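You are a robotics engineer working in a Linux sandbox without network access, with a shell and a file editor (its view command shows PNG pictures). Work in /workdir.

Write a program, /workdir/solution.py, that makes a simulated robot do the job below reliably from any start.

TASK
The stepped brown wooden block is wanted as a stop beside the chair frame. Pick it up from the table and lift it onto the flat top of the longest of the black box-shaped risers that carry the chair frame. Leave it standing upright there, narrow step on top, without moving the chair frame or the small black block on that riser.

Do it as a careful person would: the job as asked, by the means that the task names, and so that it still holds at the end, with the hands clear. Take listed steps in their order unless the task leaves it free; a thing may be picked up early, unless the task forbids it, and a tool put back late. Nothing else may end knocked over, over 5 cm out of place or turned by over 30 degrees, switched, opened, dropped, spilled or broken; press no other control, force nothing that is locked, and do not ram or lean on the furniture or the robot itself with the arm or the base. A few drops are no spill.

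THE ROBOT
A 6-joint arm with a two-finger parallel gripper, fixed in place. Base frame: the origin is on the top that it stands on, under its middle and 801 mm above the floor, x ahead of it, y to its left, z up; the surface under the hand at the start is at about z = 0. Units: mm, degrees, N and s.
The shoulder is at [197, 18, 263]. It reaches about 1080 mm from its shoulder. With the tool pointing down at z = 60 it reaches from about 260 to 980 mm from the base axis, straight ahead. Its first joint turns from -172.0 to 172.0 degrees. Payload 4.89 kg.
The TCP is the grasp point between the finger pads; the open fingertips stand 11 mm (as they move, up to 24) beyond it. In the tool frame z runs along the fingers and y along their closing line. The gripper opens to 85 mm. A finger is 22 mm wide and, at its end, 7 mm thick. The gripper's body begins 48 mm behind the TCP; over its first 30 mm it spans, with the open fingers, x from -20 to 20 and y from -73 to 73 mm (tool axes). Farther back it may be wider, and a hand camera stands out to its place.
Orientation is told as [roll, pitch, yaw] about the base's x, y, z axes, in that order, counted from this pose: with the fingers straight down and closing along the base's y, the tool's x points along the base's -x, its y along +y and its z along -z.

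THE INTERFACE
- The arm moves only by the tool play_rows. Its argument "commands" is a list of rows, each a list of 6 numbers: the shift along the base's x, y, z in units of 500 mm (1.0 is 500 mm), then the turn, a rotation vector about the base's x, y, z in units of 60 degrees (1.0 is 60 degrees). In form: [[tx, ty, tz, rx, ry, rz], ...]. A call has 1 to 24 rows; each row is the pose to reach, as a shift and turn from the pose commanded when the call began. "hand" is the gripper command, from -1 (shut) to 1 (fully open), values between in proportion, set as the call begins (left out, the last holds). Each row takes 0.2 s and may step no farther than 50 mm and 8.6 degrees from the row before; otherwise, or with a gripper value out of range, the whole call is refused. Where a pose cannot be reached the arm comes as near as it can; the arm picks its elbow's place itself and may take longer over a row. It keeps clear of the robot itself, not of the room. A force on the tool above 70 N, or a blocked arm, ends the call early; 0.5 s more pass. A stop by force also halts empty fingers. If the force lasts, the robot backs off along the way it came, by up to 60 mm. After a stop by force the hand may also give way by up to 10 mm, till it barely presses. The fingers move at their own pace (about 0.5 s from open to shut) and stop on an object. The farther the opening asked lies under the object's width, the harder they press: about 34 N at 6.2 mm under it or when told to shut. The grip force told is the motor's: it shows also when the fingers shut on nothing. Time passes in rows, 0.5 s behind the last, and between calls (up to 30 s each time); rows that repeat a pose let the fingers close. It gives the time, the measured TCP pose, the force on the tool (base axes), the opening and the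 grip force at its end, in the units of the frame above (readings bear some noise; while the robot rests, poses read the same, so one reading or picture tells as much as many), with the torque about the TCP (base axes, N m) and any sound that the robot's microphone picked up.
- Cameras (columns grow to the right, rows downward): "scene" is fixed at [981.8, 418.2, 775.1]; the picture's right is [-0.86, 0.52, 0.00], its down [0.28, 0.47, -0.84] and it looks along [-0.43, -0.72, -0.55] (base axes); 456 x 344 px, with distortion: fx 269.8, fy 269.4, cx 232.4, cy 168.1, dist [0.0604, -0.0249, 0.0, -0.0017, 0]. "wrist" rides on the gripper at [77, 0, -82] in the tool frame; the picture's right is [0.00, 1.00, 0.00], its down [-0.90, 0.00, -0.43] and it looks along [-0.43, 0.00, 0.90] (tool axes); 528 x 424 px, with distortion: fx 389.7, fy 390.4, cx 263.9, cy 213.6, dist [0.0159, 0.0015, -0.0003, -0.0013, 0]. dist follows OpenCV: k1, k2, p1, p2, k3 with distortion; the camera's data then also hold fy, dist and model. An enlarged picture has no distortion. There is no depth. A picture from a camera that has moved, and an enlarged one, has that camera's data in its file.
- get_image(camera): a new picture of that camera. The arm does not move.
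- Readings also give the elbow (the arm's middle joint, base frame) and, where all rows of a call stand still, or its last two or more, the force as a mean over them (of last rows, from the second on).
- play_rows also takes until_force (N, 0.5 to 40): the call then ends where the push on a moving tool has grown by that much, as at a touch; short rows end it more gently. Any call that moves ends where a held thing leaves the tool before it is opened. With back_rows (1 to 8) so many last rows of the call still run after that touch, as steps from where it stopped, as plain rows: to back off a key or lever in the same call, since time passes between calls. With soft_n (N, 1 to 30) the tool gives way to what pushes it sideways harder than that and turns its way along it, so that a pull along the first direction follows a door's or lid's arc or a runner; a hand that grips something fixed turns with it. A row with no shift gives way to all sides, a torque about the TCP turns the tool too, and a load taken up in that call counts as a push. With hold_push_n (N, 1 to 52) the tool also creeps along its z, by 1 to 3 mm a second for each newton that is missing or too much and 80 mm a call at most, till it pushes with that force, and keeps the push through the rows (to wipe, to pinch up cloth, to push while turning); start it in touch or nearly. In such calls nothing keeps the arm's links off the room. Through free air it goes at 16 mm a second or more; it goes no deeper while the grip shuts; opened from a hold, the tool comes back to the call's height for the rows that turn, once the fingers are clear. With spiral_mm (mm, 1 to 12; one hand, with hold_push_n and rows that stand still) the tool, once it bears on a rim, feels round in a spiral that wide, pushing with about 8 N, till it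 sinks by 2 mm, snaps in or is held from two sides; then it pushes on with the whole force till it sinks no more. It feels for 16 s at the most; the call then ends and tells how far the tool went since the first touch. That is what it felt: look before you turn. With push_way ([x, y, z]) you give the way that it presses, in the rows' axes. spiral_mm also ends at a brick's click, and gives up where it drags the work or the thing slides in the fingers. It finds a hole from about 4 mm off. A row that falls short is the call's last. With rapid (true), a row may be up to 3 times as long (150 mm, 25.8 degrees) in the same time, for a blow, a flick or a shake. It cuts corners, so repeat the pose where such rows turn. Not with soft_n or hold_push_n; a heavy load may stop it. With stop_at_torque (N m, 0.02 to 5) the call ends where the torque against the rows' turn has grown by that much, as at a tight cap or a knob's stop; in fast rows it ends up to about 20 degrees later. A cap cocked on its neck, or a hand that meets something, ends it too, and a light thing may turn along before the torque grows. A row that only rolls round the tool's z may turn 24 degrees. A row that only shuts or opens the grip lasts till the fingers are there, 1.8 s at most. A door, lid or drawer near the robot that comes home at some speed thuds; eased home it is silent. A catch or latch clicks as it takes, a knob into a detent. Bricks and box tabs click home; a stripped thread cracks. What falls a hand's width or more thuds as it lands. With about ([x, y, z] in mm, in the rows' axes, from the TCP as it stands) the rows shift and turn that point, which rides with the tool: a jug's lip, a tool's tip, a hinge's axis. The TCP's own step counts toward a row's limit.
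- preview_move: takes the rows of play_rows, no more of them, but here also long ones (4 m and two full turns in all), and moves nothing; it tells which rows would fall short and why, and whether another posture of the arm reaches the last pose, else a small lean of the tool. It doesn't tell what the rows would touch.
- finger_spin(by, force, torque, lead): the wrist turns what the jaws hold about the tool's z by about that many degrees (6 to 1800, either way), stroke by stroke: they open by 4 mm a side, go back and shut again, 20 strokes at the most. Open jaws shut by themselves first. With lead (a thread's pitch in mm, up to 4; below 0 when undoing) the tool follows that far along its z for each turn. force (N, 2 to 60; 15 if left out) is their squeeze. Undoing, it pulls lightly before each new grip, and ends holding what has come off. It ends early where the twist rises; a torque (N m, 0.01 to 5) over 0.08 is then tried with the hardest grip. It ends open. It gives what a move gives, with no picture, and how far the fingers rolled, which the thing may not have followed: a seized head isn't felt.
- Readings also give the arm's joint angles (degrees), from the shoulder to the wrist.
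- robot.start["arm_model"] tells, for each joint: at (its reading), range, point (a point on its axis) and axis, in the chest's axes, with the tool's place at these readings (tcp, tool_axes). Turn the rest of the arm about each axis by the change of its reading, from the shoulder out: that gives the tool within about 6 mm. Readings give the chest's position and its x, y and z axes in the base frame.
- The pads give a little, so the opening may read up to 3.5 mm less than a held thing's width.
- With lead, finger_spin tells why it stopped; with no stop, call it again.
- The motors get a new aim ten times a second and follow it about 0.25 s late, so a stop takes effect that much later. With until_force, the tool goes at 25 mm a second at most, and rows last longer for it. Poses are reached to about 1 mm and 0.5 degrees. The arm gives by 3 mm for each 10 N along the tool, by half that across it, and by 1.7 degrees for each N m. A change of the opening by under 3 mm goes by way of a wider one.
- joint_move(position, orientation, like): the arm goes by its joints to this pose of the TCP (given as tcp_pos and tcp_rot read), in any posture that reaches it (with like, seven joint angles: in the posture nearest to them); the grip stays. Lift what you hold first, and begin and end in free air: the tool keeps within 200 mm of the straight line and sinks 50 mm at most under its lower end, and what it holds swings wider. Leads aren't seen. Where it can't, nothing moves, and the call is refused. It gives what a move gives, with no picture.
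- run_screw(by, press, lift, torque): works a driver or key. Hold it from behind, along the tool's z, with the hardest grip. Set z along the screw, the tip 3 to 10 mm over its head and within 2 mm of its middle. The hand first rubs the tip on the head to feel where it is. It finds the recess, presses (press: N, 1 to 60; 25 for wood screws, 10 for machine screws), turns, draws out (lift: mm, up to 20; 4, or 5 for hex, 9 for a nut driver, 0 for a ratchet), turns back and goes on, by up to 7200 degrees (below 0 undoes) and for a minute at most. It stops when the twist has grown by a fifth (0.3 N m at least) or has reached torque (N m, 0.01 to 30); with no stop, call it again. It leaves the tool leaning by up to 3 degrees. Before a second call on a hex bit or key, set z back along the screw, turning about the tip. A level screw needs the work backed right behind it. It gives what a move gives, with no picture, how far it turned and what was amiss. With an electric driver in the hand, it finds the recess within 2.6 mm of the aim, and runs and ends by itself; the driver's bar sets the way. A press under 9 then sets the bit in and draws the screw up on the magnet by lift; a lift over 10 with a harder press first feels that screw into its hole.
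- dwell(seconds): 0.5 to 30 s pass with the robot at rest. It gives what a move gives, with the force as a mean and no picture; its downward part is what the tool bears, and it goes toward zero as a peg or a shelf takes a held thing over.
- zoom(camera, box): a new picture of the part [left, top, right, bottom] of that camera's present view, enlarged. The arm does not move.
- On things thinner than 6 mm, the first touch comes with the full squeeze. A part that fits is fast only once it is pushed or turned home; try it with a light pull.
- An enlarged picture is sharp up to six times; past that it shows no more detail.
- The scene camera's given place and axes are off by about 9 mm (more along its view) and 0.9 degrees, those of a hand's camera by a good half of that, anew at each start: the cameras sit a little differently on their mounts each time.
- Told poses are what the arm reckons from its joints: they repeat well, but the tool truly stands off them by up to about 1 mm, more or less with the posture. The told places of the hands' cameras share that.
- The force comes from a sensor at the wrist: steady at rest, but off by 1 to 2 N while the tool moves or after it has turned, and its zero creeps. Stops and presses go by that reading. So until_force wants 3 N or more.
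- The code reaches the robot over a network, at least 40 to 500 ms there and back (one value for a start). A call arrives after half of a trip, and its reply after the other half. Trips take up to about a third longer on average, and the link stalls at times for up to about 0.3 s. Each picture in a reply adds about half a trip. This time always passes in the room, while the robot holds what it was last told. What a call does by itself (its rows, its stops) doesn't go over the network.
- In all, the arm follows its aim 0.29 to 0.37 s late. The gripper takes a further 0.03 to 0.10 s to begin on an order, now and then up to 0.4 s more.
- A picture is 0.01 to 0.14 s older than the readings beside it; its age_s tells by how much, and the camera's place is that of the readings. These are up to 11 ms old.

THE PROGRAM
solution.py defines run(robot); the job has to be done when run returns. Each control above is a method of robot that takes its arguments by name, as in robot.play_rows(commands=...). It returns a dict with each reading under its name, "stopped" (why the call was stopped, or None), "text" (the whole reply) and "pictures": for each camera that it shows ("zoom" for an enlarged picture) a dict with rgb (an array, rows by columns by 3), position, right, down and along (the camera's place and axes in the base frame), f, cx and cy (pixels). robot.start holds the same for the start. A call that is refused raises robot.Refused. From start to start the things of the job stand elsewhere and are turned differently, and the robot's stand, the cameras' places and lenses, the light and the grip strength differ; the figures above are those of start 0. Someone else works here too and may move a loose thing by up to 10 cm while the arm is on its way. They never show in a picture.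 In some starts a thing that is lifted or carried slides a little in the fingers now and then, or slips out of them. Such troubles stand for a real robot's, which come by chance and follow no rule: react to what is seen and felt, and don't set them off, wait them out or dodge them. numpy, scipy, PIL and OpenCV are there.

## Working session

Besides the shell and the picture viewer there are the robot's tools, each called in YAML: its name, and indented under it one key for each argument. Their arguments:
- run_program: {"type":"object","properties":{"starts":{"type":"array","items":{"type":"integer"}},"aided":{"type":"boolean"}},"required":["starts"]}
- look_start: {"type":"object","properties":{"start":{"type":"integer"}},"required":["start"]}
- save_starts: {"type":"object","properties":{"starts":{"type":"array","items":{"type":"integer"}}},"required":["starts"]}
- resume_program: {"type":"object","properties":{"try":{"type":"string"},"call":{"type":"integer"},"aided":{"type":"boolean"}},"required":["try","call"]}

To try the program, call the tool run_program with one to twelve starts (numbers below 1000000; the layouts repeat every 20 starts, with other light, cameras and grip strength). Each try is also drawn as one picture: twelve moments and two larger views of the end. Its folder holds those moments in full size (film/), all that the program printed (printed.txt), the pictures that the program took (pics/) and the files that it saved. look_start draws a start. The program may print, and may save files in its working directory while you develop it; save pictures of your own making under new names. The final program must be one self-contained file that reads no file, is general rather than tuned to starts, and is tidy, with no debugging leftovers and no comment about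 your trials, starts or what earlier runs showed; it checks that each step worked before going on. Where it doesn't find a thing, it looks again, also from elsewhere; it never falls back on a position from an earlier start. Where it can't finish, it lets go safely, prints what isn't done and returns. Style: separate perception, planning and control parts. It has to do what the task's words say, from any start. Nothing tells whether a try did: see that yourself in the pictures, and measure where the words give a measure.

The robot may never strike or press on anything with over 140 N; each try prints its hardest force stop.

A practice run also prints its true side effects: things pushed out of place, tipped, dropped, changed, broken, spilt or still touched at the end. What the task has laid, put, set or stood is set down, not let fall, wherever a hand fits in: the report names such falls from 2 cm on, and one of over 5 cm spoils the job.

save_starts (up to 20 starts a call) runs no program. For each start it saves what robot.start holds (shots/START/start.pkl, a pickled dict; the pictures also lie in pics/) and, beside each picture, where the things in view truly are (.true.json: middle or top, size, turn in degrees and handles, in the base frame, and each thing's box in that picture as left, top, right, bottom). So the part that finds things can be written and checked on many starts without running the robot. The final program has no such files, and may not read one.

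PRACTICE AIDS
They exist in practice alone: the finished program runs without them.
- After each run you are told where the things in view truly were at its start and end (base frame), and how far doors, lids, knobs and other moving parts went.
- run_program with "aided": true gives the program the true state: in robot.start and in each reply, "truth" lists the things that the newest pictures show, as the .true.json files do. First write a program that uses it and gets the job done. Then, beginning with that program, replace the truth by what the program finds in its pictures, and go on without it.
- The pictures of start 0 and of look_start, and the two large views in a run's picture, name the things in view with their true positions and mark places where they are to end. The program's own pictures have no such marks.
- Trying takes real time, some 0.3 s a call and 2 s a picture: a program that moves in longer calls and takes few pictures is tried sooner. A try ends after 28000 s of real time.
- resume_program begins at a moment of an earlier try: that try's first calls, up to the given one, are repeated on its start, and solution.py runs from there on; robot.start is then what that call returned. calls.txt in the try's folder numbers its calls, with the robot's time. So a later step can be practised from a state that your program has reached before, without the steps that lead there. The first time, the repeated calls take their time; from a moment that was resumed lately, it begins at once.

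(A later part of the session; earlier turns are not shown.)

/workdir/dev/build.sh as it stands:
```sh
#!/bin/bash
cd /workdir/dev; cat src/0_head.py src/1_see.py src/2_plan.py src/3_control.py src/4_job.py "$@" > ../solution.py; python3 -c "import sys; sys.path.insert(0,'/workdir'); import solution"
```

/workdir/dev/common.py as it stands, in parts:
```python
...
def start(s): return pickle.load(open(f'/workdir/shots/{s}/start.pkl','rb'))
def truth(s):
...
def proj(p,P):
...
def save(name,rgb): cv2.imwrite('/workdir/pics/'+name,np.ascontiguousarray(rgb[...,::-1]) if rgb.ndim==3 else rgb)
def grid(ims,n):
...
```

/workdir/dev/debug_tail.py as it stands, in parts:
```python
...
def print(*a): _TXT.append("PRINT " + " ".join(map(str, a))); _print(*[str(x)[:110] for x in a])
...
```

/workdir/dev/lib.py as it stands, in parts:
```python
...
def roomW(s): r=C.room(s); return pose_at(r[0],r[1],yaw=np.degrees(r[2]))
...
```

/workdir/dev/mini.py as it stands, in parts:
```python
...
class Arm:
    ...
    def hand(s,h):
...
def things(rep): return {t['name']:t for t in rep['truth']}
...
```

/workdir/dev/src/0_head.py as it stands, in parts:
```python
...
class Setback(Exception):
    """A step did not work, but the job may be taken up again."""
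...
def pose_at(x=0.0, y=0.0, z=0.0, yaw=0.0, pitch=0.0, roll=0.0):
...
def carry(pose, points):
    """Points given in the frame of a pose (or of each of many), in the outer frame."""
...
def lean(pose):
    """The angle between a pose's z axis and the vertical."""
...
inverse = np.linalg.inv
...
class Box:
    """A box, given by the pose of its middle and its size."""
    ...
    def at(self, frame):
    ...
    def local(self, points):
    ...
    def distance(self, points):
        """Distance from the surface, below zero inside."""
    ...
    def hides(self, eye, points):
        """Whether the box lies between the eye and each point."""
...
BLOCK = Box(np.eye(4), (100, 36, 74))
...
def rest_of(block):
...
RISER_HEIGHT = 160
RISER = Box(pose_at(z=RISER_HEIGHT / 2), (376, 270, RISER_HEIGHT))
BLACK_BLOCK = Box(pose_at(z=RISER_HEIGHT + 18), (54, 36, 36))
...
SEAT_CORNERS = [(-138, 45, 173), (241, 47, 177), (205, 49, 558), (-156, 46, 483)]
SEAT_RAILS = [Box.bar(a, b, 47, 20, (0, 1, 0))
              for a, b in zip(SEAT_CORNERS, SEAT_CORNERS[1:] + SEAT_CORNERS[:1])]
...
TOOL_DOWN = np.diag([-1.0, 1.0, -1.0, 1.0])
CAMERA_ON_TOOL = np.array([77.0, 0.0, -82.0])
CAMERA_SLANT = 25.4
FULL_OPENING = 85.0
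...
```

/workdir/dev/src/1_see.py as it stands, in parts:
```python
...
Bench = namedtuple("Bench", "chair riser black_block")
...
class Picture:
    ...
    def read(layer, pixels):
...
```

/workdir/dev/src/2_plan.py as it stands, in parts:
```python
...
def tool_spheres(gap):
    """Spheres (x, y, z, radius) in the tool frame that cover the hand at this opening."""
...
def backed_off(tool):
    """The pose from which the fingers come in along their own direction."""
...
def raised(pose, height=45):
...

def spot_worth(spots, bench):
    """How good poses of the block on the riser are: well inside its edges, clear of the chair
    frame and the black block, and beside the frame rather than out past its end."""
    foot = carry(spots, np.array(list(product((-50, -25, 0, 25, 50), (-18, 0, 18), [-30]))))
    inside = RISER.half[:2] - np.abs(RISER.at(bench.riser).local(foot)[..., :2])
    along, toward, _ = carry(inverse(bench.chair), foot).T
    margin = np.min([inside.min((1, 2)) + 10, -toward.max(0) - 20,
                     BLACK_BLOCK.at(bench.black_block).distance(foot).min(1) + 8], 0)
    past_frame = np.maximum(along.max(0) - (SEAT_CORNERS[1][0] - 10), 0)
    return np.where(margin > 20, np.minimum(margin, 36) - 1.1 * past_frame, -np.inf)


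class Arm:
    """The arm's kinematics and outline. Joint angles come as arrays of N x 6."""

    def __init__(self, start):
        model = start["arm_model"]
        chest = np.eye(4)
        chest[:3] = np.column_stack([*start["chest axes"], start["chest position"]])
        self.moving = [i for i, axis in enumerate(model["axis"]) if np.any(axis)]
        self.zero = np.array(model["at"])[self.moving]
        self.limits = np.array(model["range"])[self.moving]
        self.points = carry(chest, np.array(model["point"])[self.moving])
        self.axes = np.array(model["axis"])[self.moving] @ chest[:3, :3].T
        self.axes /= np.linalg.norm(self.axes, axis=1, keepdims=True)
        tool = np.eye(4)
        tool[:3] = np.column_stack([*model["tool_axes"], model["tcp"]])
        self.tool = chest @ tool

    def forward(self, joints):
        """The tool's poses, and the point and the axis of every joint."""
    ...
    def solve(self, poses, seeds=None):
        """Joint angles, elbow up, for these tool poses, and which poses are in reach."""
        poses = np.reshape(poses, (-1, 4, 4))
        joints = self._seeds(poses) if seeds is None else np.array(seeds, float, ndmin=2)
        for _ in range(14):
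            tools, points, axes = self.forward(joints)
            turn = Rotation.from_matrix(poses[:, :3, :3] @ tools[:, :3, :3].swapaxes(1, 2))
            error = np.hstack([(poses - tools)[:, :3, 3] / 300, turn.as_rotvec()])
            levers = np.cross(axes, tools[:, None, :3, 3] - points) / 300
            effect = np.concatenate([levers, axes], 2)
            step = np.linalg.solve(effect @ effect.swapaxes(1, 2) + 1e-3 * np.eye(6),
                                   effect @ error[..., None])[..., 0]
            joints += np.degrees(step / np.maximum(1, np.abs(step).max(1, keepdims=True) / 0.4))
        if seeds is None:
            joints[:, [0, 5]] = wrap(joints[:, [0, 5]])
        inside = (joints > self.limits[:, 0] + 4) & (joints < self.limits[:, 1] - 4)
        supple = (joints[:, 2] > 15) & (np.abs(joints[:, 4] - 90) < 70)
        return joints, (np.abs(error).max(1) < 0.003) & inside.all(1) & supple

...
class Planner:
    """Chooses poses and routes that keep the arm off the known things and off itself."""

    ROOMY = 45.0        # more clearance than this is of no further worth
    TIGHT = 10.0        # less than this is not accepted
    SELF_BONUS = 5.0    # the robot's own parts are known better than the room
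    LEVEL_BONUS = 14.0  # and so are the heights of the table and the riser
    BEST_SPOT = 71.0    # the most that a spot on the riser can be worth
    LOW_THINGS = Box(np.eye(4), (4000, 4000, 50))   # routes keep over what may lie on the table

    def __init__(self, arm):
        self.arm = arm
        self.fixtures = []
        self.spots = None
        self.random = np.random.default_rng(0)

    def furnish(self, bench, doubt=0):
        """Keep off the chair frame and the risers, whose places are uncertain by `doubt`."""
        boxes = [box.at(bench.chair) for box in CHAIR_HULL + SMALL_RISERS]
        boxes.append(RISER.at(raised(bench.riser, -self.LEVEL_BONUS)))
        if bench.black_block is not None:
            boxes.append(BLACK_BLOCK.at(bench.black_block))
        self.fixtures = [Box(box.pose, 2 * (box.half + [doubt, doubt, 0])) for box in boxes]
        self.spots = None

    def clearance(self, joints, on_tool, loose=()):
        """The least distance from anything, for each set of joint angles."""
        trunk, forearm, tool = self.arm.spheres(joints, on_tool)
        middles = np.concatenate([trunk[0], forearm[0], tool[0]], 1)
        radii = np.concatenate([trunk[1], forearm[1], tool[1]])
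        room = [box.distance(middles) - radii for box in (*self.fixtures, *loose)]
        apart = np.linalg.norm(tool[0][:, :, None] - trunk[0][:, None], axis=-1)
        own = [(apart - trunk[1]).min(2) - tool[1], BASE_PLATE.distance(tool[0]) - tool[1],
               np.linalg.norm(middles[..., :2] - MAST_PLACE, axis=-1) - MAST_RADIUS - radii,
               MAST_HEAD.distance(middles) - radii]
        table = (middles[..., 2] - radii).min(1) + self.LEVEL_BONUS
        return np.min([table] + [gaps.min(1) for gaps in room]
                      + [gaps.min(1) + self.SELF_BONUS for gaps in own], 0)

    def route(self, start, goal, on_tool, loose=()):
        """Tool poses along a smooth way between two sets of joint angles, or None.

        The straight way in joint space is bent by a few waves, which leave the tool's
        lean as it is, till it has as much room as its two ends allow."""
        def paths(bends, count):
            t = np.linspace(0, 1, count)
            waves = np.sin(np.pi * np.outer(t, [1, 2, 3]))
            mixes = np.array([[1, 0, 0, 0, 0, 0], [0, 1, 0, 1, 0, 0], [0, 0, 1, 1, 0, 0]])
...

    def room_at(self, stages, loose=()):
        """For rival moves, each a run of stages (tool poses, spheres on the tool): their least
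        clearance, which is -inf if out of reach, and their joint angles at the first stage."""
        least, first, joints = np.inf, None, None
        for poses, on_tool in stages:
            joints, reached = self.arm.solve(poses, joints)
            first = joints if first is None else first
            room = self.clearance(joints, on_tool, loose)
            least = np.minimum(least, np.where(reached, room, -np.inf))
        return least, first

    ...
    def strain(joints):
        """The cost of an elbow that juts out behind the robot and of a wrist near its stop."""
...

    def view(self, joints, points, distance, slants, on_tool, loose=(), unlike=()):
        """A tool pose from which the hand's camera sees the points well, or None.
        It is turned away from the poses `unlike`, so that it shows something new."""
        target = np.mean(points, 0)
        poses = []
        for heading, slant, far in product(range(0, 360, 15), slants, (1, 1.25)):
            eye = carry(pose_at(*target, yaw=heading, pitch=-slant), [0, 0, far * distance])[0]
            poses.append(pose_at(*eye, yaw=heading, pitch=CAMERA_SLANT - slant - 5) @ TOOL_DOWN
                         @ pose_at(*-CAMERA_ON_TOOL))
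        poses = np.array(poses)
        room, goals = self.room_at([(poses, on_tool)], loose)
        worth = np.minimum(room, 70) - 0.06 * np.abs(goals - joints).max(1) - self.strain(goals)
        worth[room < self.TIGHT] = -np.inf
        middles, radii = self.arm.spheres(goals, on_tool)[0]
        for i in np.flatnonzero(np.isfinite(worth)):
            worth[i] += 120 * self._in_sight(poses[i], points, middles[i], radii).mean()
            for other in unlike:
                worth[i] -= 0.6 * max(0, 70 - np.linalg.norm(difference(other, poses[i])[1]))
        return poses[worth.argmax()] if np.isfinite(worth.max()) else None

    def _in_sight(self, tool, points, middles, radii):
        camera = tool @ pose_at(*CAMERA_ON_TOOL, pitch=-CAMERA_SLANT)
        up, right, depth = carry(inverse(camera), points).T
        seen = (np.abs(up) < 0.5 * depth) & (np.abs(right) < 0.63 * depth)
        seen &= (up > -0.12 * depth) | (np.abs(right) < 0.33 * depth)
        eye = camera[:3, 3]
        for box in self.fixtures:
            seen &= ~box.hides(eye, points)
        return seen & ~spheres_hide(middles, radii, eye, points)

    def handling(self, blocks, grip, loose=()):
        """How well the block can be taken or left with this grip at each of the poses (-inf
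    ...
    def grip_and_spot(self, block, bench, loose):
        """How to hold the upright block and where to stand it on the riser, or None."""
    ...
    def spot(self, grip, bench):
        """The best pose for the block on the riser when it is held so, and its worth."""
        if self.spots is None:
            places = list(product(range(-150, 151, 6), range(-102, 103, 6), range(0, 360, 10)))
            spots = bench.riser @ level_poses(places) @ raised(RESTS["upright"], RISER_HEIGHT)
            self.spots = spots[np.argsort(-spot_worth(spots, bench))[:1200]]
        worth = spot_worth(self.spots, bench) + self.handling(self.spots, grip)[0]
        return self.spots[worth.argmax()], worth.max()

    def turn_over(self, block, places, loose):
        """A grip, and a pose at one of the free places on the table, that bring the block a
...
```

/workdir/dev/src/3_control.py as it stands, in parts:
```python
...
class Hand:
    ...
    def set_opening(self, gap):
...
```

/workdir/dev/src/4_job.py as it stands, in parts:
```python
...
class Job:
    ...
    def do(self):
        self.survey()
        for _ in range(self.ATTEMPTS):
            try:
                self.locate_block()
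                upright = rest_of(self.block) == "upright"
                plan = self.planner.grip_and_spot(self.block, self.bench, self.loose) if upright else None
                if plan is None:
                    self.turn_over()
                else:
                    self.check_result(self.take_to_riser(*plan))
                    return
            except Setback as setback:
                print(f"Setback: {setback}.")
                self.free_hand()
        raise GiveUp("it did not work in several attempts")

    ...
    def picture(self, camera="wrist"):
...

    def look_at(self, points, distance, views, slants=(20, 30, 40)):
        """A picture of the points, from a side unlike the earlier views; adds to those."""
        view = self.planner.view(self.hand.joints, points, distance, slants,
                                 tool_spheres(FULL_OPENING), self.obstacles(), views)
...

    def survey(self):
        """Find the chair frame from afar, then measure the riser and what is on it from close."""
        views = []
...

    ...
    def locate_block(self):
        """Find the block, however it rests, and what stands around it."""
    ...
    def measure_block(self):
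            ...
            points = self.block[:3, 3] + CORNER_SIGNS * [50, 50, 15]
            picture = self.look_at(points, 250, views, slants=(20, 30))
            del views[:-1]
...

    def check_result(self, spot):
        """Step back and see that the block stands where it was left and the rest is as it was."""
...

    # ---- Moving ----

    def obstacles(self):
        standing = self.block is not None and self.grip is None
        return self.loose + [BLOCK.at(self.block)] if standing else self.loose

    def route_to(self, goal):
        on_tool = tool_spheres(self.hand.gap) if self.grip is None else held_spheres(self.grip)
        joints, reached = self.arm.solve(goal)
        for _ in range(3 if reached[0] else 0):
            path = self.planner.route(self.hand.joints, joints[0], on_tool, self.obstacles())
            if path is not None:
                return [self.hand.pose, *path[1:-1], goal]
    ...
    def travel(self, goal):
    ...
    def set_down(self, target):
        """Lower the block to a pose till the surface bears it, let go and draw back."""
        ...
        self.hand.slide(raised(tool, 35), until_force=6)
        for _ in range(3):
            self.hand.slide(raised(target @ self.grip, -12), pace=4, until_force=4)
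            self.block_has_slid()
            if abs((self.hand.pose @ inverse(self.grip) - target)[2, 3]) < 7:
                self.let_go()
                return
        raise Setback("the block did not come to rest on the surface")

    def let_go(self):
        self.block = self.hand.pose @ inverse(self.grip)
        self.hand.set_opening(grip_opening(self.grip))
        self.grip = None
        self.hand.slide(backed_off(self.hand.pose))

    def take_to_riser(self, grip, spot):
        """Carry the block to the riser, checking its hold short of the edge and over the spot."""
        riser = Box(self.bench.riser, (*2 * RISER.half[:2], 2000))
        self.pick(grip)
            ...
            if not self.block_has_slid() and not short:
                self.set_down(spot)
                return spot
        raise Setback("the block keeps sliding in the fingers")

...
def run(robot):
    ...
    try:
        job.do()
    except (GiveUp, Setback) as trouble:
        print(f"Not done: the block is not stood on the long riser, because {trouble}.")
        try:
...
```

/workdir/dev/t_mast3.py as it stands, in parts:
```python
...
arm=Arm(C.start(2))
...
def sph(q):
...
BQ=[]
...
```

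```bash
cd /workdir/dev; cat > t_mast4.py <<'E'
from t_mast3 import *
Q=[q for q in BQ if q[2]<150 and abs(q[5])<3]
S=[sph(q)[:2] for q in Q]
def f(p): return [ (np.linalg.norm(M-p[:3],axis=1)-R).min()-p[3] for M,R in S]
r=least_squares(f,[-80,-180,750,60]); print(r.x,r.fun.round())
def g(p): return [ (Box(pose_at(*p[:3],yaw=p[6]),p[3:6]).distance(M)-R).min() for M,R in S]
r=least_squares(g,[-80,-200,750,140,140,140,0]); print(r.x,r.fun.round())
def g(p): return [ (Box(pose_at(*p[:3]),p[3:6]).distance(M)-R).min()-5 for M,R in S]
r=least_squares(g,[-80,-200,750,140,140,140]); print(r.x,r.fun.round())
E
python3 t_mast4.py; python3 -c "
import cv2,numpy as np
a=cv2.imread('/workdir/shots/2/pics/000_scene.png'); b=cv2.imread('/workdir/shots/3/pics/000_scene.png');c=cv2.imread('/workdir/shots/10/pics/000_scene.png');d=cv2.imread('/workdir/shots/17/pics/000_scene.png')
cv2.imwrite('/workdir/pics/m.png',cv2.resize(np.vstack([np.hstack([a,b]),np.hstack([c,d])]),None,fx=1.3,fy=1.3))"
```

```text
[ -45.06 -141.28  578.93   47.16] [  6.  -0.   1.   2.   3.   3.   2.   1.   0.  -7. -35.  -5.  -0.   1.   1.   1.   1.   1.   1.  -1.  -8.  14.   8. -26.  29.  -3.   5.   5.]
[ -41.48 -196.49  804.28  194.7   120.1   232.1     0.2 ] [ 12.   8.   7.   6.   2.  -2.  -8. -14. -21. -29. -25.  13.   7.   7.   4.   1.  -4.  -8. -14. -22. -30. 120.  -8.  45. -44. -36. -36.  37.]
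[-364.11 -220.22 1844.85  943.3   165.39 2297.55] [ 14.   8.   7.   4.   1.  -3.  -9. -15. -21. -28. -22.  14.   7.   6.   3.  -0.  -5. -10. -15. -22. -29. 123.  -5.  47. -41. -34. -41.  40.]
```

View /workdir/pics/m.png

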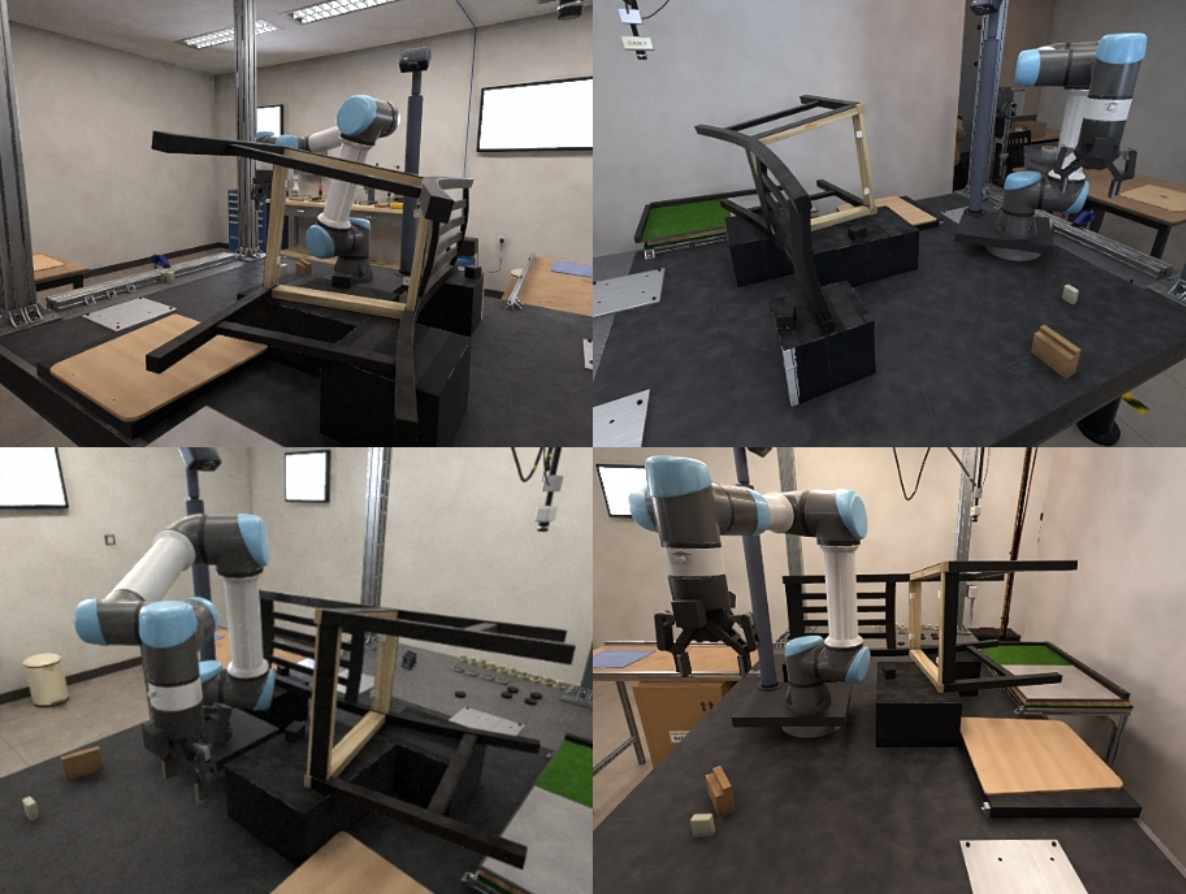

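```bash
cd /workdir/dev; cat > t_mast4.py <<'E'
from t_mast3 import *
Q=[q for q in BQ if q[2]<150 and abs(q[5])<3 and q[0]<66]
S=[sph(q)[:2] for q in Q]
def f(p): return [ (np.linalg.norm(M[:,:2]-p[:2],axis=1)-R).min()-p[2] for M,R in S]
r=least_squares(f,[-80,-180,60],loss='cauchy',f_scale=3); print(r.x,np.round(f(r.x)))
ims=[]
for s in (2,3,10,17,1,0):
    p=C.start(s)['pictures']['scene']; im=p['rgb'].copy()
    for xy,col in (((-115,-180),(255,0,0)),(r.x[:2],(0,255,0))):
        for u in C.proj(p,[[*xy,z] for z in range(100,900,40)]).round().astype(int): cv2.circle(im,tuple(u.tolist()),1,col,-1)
    ims.append(im)
C.save('m.png',C.grid(ims,3))
E
python3 t_mast4.py
```

```text
[ -69.1  -166.77   31.82] [  7.  -1.   0.   1.   1.   2.   1.  -0.  -5.   8.  -1.  -0.  -1.  -0.  -1.  -0.  -1.  -7. -16.  10.  -0. -20.   1.   1.  -2.]
```

View /workdir/pics/m.png

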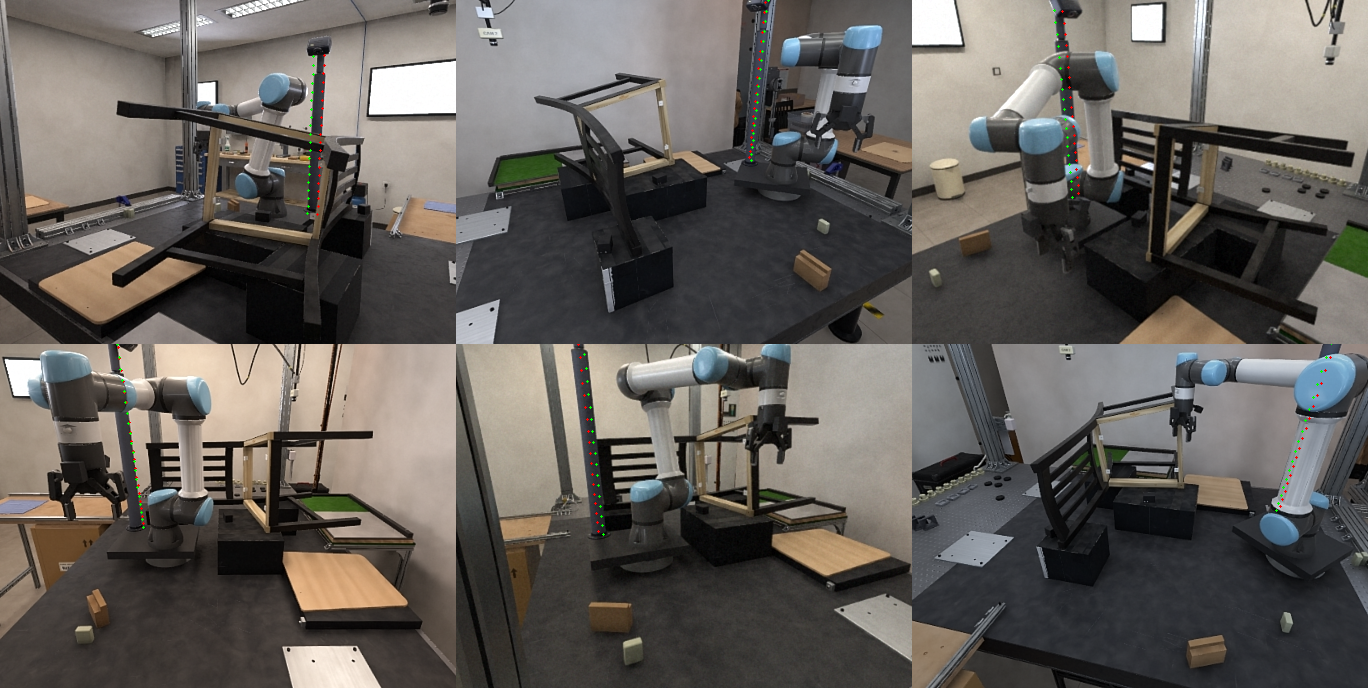

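```bash
cd /workdir/dev; sed -i 's/^MAST_PLACE, MAST_RADIUS = .*/MAST_PLACE, MAST_RADIUS = np.array([-80.0, -183.0]), 50.0   # with the margin that the robot keeps/' src/0_head.py
sed -i 's/supple = (joints\[:, 2\] > 15) & (np.abs(joints\[:, 4\] - 90) < 70)/supple = (np.abs(joints[:, 2] - 85) < 70) \& (np.abs(joints[:, 4] - 90) < 70)/' src/2_plan.py; grep -n supple src/2_plan.py
python3 t_mast3.py | awk '{for(i=1;i<=NF;i++) if($i=="mast") printf "%s ", $(i+1)}'; echo
cat > t_spot.py <<'E'
from lib import *
def bench_of(s):
    W=roomW(s); return Bench(W@pose_at(-146,367,yaw=11),W@pose_at(-16,362),W@pose_at(-42,272,yaw=14))
if __name__=='__main__':
  for s in map(int,sys.argv[1:]):
    st=C.start(s); arm=Arm(st); pl=Planner(arm); b=bench_of(s); pl.furnish(b); t=C.truth(s%20)['stepped wooden block']
    blk=pose_at(*t['centre'],yaw=t['yaw']); t0=time.time()
    g,sp=pl.grip_and_spot(blk,b,[]); r=inverse(roomW(s))@sp
    tools=[sp@g,raised(sp@g),backed_off(sp@g)]; q,ok=arm.solve(np.array(tools))
    print(s,'tilt %.0f camlow %d'%(180-lean(g),g[2,0]<-.01),r[:2,3].round(),'yaw %.0f'%np.degrees(np.arctan2(r[1,0],r[0,0])),'worth',spot_worth(sp[None],b),pl.clearance(q,tool_spheres(62)).round(),q[1].round(),'%.1fs'%(time.time()-t0))
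E
python3 t_spot.py 1 2 5 6 8 10 11 16 17 0 3
```

```text
128:        supple = (np.abs(joints[:, 2] - 85) < 70) & (np.abs(joints[:, 4] - 90) < 70)
129:        return joints, (np.abs(error).max(1) < 0.003) & inside.all(1) & supple
23 12 -5 -5 -2 1 2 3 2 1 -4 -13 -79 -98 -68 23 12 -5 -6 -2 -1 0 1 1 1 -6 -14 -71 -98 21 -25 -1 -14 -33 -11 -9 -31 55 55 55 56 116 116 116 116 90 90 90 90 -3 -3 -3 -3 
1 tilt 40 camlow 0 [ 50. 314.] yaw 10 worth [27.54] [35. 35. 42.] [ 45. -11. 128.  83.  68.  28.] 7.8s
2 tilt 40 camlow 0 [ 50. 314.] yaw -170 worth [27.54] [35. 35. 42.] [ 45. -10. 128.  83.  68.  28.] 7.4s
5 tilt 40 camlow 0 [ 50. 314.] yaw 10 worth [27.54] [35. 35. 42.] [ 45. -10. 128.  83.  68.  28.] 9.2s
6 tilt 40 camlow 0 [ 50. 314.] yaw -170 worth [27.54] [35. 35. 42.] [ 45. -11. 128.  83.  69.  28.] 6.1s
8 tilt 40 camlow 0 [ 50. 314.] yaw 10 worth [27.54] [35. 35. 42.] [ 45. -11. 128.  83.  69.  28.] 8.2s
10 tilt 40 camlow 0 [ 50. 314.] yaw 10 worth [27.54] [35. 35. 42.] [ 45. -11. 128.  83.  69.  28.] 6.1s
11 tilt 40 camlow 0 [ 50. 314.] yaw -170 worth [27.54] [35. 35. 42.] [ 45. -11. 128.  83.  68.  28.] 8.4s
16 tilt 40 camlow 0 [ 50. 314.] yaw -170 worth [27.54] [35. 35. 42.] [ 45. -11. 128.  83.  69.  28.] 7.0s
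17 tilt 40 camlow 0 [ 50. 314.] yaw 10 worth [27.54] [35. 35. 42.] [ 45. -11. 128.  83.  69.  28.] 10.8s
0 tilt 0 camlow 0 [ 56. 302.] yaw -120 worth [31.3] [36. 42. 42.] [-76.   9. 111. 120.  90.  89.] 2.5s
3 tilt 0 camlow 0 [ 56. 302.] yaw 60 worth [31.3] [36. 42. 42.] [-76.   9. 111. 120.  90.  89.] 3.1s
```

```bash
cd /workdir/dev; cat > ed.py <<'E'
def sub(f,a,b,n=1):
    p='/workdir/dev/src/'+f; s=open(p).read(); assert s.count(a)==n,(f,s.count(a),a); open(p,'w').write(s.replace(a,b))
def between(f,a,b,new):
    p='/workdir/dev/src/'+f; s=open(p).read(); assert s.count(a)==1,(f,s.count(a),a); i=s.index(a); j=s.index(b,i+len(a)) if b else len(s); open(p,'w').write(s[:i]+new+s[j:])
E
python3 - <<'E'
from ed import *
between('2_plan.py','def spot_worth(','class Arm','''def spot_margin(spots, bench):
    """How much room poses of the block have on the riser: inside its edge, well short of its
    ends so as to be beside the chair frame, and clear of that frame and of the black block."""
    foot = carry(spots, np.array(list(product((-50, -25, 0, 25, 50), (-18, 0, 18), [-30]))))
    to_end, to_edge = (RISER.half - np.abs(RISER.at(bench.riser).local(foot))).min(1).T[:2]
    to_frame = (SEAT_FACE - carry(inverse(bench.chair), foot)[..., 1]).min(1)
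    to_black_block = BLACK_BLOCK.at(bench.black_block).distance(foot).min(1)
    return np.min([to_edge, to_end - 52, to_frame - 65, to_black_block], 0)


def is_in_place(block, bench):
    on_riser = abs(block[2, 3] - RISER_HEIGHT - BLOCK.half[2]) < 5
    return on_riser and rest_of(block) == "upright" and spot_margin(block[None], bench)[0] > 5


''')
sub('0_head.py','''SEAT_RAILS = [''','''SEAT_FACE = 35   # the y of the side that the block is to stand by
SEAT_RAILS = [''')
sub('2_plan.py','''            self.spots = spots[np.argsort(-spot_worth(spots, bench))[:1200]]
        worth = spot_worth(self.spots, bench) + self.handling(self.spots, grip)[0]
''','''            self.spots = spots[np.argsort(-spot_margin(spots, bench))[:1200]]
        margin = spot_margin(self.spots, bench)
        worth = np.where(margin > 10, 1.5 * np.minimum(margin, 26), -np.inf)
        worth += self.handling(self.spots, grip)[0]
''')
sub('2_plan.py','BEST_SPOT = 71.0 ','BEST_SPOT = 74.0 ')
sub('2_plan.py','''    SELF_BONUS = 5.0    # the robot's own parts are known better than the room
    LEVEL_BONUS = 14.0  # and so are the heights of the table and the riser
''','''    LEVEL_BONUS = 14.0  # the heights of the table and the riser are known better than places
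    SELF_FACTOR = 2.0   # and so are the robot's own parts
''')
sub('2_plan.py','[gaps.min(1) + self.SELF_BONUS for gaps in own]','[gaps.min(1) * self.SELF_FACTOR for gaps in own]')
between('4_job.py','''                self.locate_block()
                upright''','''            except Setback as setback:''','''                self.locate_block()
                if is_in_place(self.block, self.bench):
                    return
                upright = rest_of(self.block) == "upright"
                plan = self.planner.grip_and_spot(self.block, self.bench, self.loose) if upright else None
                if plan is None:
                    self.turn_over()
                else:
                    self.take_to_riser(*plan)
''')
between('4_job.py','    def check_result(','    # ---- Moving','')
sub('4_job.py','''                self.set_down(spot)
                return spot
''','''                self.set_down(spot)
                return
''')
sub('4_job.py','''        job.do()
''','''        job.do()
        print("Done: the block stands upright on the long riser, beside the chair frame.")
''')
between('4_job.py','''        view = self.planner.view(self.hand.joints''','    def survey','''        for _ in range(3):
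            view = self.planner.view(self.hand.joints, points, distance, slants,
                                     tool_spheres(FULL_OPENING), self.obstacles(), views)
            if view is None:
                break
            views.append(view)
            try:
                self.travel(view)
            except Setback as setback:
                print(f"Setback: {setback}.")
                continue
            if self.hand.gap < FULL_OPENING - 4:
                self.hand.set_opening(FULL_OPENING)
            return self.picture()
        raise Setback("there is no place to look from")

''')
E
sed -i 's/spot_worth/spot_margin/' t_spot.py; python3 t_spot.py 1 2 5 0 3; grep -B6 "no place to look" ../runs/010_start1/log.txt | cut -c1-150 | head -30
```

```text
1 tilt 40 camlow 0 [ 50. 320.] yaw 0 worth [20.] [39. 39. 53.] [ 42. -14. 131.  85.  65.  34.] 8.5s
2 tilt 40 camlow 0 [ 50. 320.] yaw 180 worth [20.] [39. 39. 53.] [ 42. -14. 131.  85.  65.  34.] 5.3s
5 tilt 40 camlow 0 [ 50. 320.] yaw 0 worth [20.] [39. 39. 53.] [ 42. -14. 131.  85.  65.  34.] 9.5s
0 tilt 0 camlow 0 [ 56. 302.] yaw -120 worth [22.7] [36. 42. 42.] [-76.   9. 111. 120.  90.  89.] 2.6s
3 tilt 0 camlow 0 [ 56. 302.] yaw 60 worth [22.7] [36. 42. 42.] [-76.   9. 111. 120.  90.  89.] 2.4s
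block_has_slid 1.9s False
#161 t=395.6 rows=3 {'hand': 0.46} pos=[58.9, 316.1, 210.9] q=[48, -11, 0, 135, 98, 71, 33] gap=62.0 F=[0.8, -0.2, -0.1]  
#162 t=397.5 rows=5 {} pos=[102.9, 324.1, 282.7] q=[44, -12, 0, 124, 84, 73, 29] gap=62.4 F=[0.8, -0.2, -0.6]  
#163 t=400.1 rows=19 {} pos=[127.6, 301.8, 343.8] q=[39, -19, 0, 119, 76, 76, -4] gap=62.4 F=[1.0, -0.7, 0.4]  
PRINT Setback: the arm fell short.
#164 picture 57 scene TRUE [50.0, 314.0, 197.0] yaw -169.0 tilt 0
PRINT Setback: there is no place to look from.
PRINT Setback: there is no place to look from.
--
#190 t=478.4 rows=18 {} pos=[378.5, -546.6, 272.9] q=[-71, 24, 0, 85, 103, 93, 72] gap=85.2 F=[0.7, 3.5, -2.2]  
#191 t=483.0 rows=18 {} pos=[574.0, -173.8, 277.3] q=[-34, 11, 0, 102, 108, 89, 10] gap=85.2 F=[0.9, 1.2, -0.8]  
#192 t=487.5 rows=18 {} pos=[478.3, 178.7, 264.0] q=[3, -1, 0, 117, 112, 85, -49] gap=85.2 F=[3.2, -2.8, 1.2]  
#193 t=492.0 rows=18 {} pos=[194.1, 343.4, 232.5] q=[41, -14, 0, 134, 118, 81, -109] gap=85.2 F=[4.5, -5.2, 2.2]  
#194 picture 67 wrist TRUE [50.0, 314.0, 197.0] yaw -169.0 tilt 0
find_block 0.6s [<0.41 [49.0, 331.5, 210.0] x[0.0, -0.0, -1.0] up[-1.0, 0.0, 0.0]>, <0.40 [53.6, 330.6, 197.0] x[-0.97, 0.23, 0.0] up[0.0, 0.0, -1.0]>
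PRINT Setback: there is no place to look from.
```

```bash
cd /workdir/dev; python3 - <<'E'
from ed import *
between('2_plan.py','    def view(self','        worth[room < self.TIGHT]','''    def view(self, joints, points, distance, loose, unlike):
        """A tool pose from which the hand's camera sees the points well, or None.
        It is turned away from the poses `unlike`, so that it shows something new."""
        target = np.mean(points, 0)
        choices = np.array(list(product(range(0, 360, 15), (20, 30, 40, 55), (1, 1.25))))
        poses = []
        for heading, slant, far in choices:
            eye = carry(pose_at(*target, yaw=heading, pitch=-slant), [0, 0, far * distance])[0]
            poses.append(pose_at(*eye, yaw=heading, pitch=CAMERA_SLANT - slant - 5) @ TOOL_DOWN
                         @ pose_at(*-CAMERA_ON_TOOL))
        poses = np.array(poses)
        room, goals = self.room_at([(poses, tool_spheres(FULL_OPENING))], loose)
        worth = (np.minimum(room, 70) - 0.06 * np.abs(goals - joints).max(1) - self.strain(goals)
                 - 0.7 * np.abs(choices[:, 1] - 30))
''')
sub('2_plan.py','''        for box in self.fixtures:
            seen &= ~box.hides(eye, points)
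''','''        for box in self.fixtures:
            seen &= ~box.hides(eye, points)
''')
sub('4_job.py','def look_at(self, points, distance, views, slants=(20, 30, 40)):','def look_at(self, points, distance, views):')
sub('4_job.py','''self.planner.view(self.hand.joints, points, distance, slants,
                                     tool_spheres(FULL_OPENING), self.obstacles(), views)''','''self.planner.view(self.hand.joints, points, distance, self.obstacles(), views)''')
sub('4_job.py','self.look_at(points, 250, views, slants=(20, 30))','self.look_at(points, 250, views)')
between('4_job.py','    def obstacles(self):','    def route_to','''    def obstacles(self):
        """What the arm has to pass on its way, besides the fixtures. The empty hand leaves
        room for the block on the riser, and the block is not carried over other things."""
        if self.grip is not None:
            return [Box(box.pose, 2 * box.half + [0, 0, 80]) for box in self.loose]
        if self.block is None:
            return []
        return [*self.loose, BLOCK.at(self.block), RISER.at(raised(self.bench.riser, 2 * BLOCK.half[2]))]

''')
E
./build.sh debug_tail.py
```

```text
(no output)
```

```bash
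cd /workdir/dev; python3 - <<'E'
from ed import *
between('4_job.py','    def obstacles(self):','    def route_to','''    def obstacles(self):
        standing = self.block is not None and self.grip is None
        return [*self.loose, BLOCK.at(self.block)] if standing else self.loose

''')
between('2_plan.py','''    LOW_THINGS =''','''    def __init__''','''
''')
sub('2_plan.py','''        self.fixtures = []
        self.spots = None
''','''        self.fixtures = []
        self.headroom = []
        self.spots = None
''')
sub('2_plan.py','''for box in boxes]
        self.spots = None
''','''for box in boxes]
        # Routes and views also leave room for what may stand unseen on the table or the riser.
        self.headroom = [Box(np.eye(4), (4000, 4000, 50)), RISER.at(raised(bench.riser, 20))]
        self.spots = None
''')
between('2_plan.py','    def route(self','    def room_at','''    def route(self, start, goal, on_tool, loose):
        """Tool poses along a smooth way between two sets of joint angles, or None.

        The straight way in joint space is bent by a few waves, which leave the tool's lean as it
        is, till it has as much room as its two ends allow and does not pass over loose things."""
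        def paths(bends, count):
            t = np.linspace(0, 1, count)
            waves = np.sin(np.pi * np.outer(t, [1, 2, 3]))
            mixes = np.array([[1, 0, 0, 0, 0, 0], [0, 1, 0, 1, 0, 0], [0, 0, 1, 1, 0, 0]])
            return start + np.outer(t, goal - start) + waves @ bends @ mixes

        def cost(bends):
            joints = paths(bends, 26)
            flat, shape = joints.reshape(-1, 6), joints.shape[:2]
            room = self.clearance(flat, on_tool, loose + self.headroom).reshape(shape)
            places = self.arm.forward(flat)[0][:, :3, 3].reshape(*shape, 3)
            wanted = np.full(shape, self.ROOMY)
            for end in ([0], [-1]):
                away = np.linalg.norm(places - places[:, end], axis=-1)
                wanted = np.minimum(wanted, room[:, end] + 0.1 * away)
            lack = np.maximum(wanted - room, 0)
            over = np.zeros(shape)
            for box in loose:
                over = np.maximum(over, 150 - np.linalg.norm(box.local(places)[..., :2], axis=-1))
            length = np.linalg.norm(np.diff(places, axis=1), axis=-1).sum(1)
            beyond = np.abs(joints - np.clip(joints, *self.arm.limits.T)).max((1, 2))
            return length + 15 * (lack.max(1) + lack.mean(1)) + 4 * over.mean(1) + 200 * beyond

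        best, spread = np.zeros((3, 3)), np.outer([12.0, 6, 3], [0.6, 1, 1])
        for _ in range(7):
            bends = best + spread * self.random.standard_normal((36, 3, 3))
            bends[0] = best
            order = np.argsort(cost(bends))
            best, spread = bends[order[0]], 0.25 * spread + 0.6 * bends[order[:8]].std(0)
        room = self.clearance(paths(best, 80), on_tool, loose)
        if room.min() < min(self.TIGHT, room[0] - 3, room[-1] - 3):
            return None
        return self.arm.forward(paths(best, 240))[0]

''')
sub('2_plan.py','room, goals = self.room_at([(poses, tool_spheres(FULL_OPENING))], loose)','room, goals = self.room_at([(poses, tool_spheres(FULL_OPENING))], loose + self.headroom)')
sub('2_plan.py','''        self.limits = np.array(model["range"])[self.moving]
''','''        self.limits = np.array(model["range"], float)[self.moving]
        self.limits[[2, 4]] = (11, 157), (16, 164)   # neither stretched, folded nor gimbal-locked
''')
sub('2_plan.py','''        supple = (np.abs(joints[:, 2] - 85) < 70) & (np.abs(joints[:, 4] - 90) < 70)
        return joints, (np.abs(error).max(1) < 0.003) & inside.all(1) & supple
''','''        return joints, (np.abs(error).max(1) < 0.003) & inside.all(1)
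''')
E
python3 - <<'E'
from t_spot import *
st=C.start(1); arm=Arm(st); print(arm.limits); pl=Planner(arm); pl.furnish(bench_of(1))
t=time.time(); r=pl.route(np.array([-30,12,144,159,122,-96.]),np.array([42,-14,131,85,65,34.]),tool_spheres(40),[Box(pose_at(500,-150,25),(30,30,50))]); print(time.time()-t); print(r[::20,:3,3].round().T)
E
./build.sh debug_tail.py
```

```text
[[-170.  170.]
 [ -95.  112.]
 [  11.  157.]
 [ -66.  273.]
 [  16.  164.]
 [-175.  175.]]
0.5373115539550781
[[ 373.  373.  361.  343.  320.  298.  279.  264.  248.  223.  182.  125.]
 [-174. -114.  -52.    7.   62.  110.  153.  192.  229.  264.  293.  313.]
 [ 121.  138.  154.  169.  185.  202.  219.  233.  242.  247.  250.  254.]]
```

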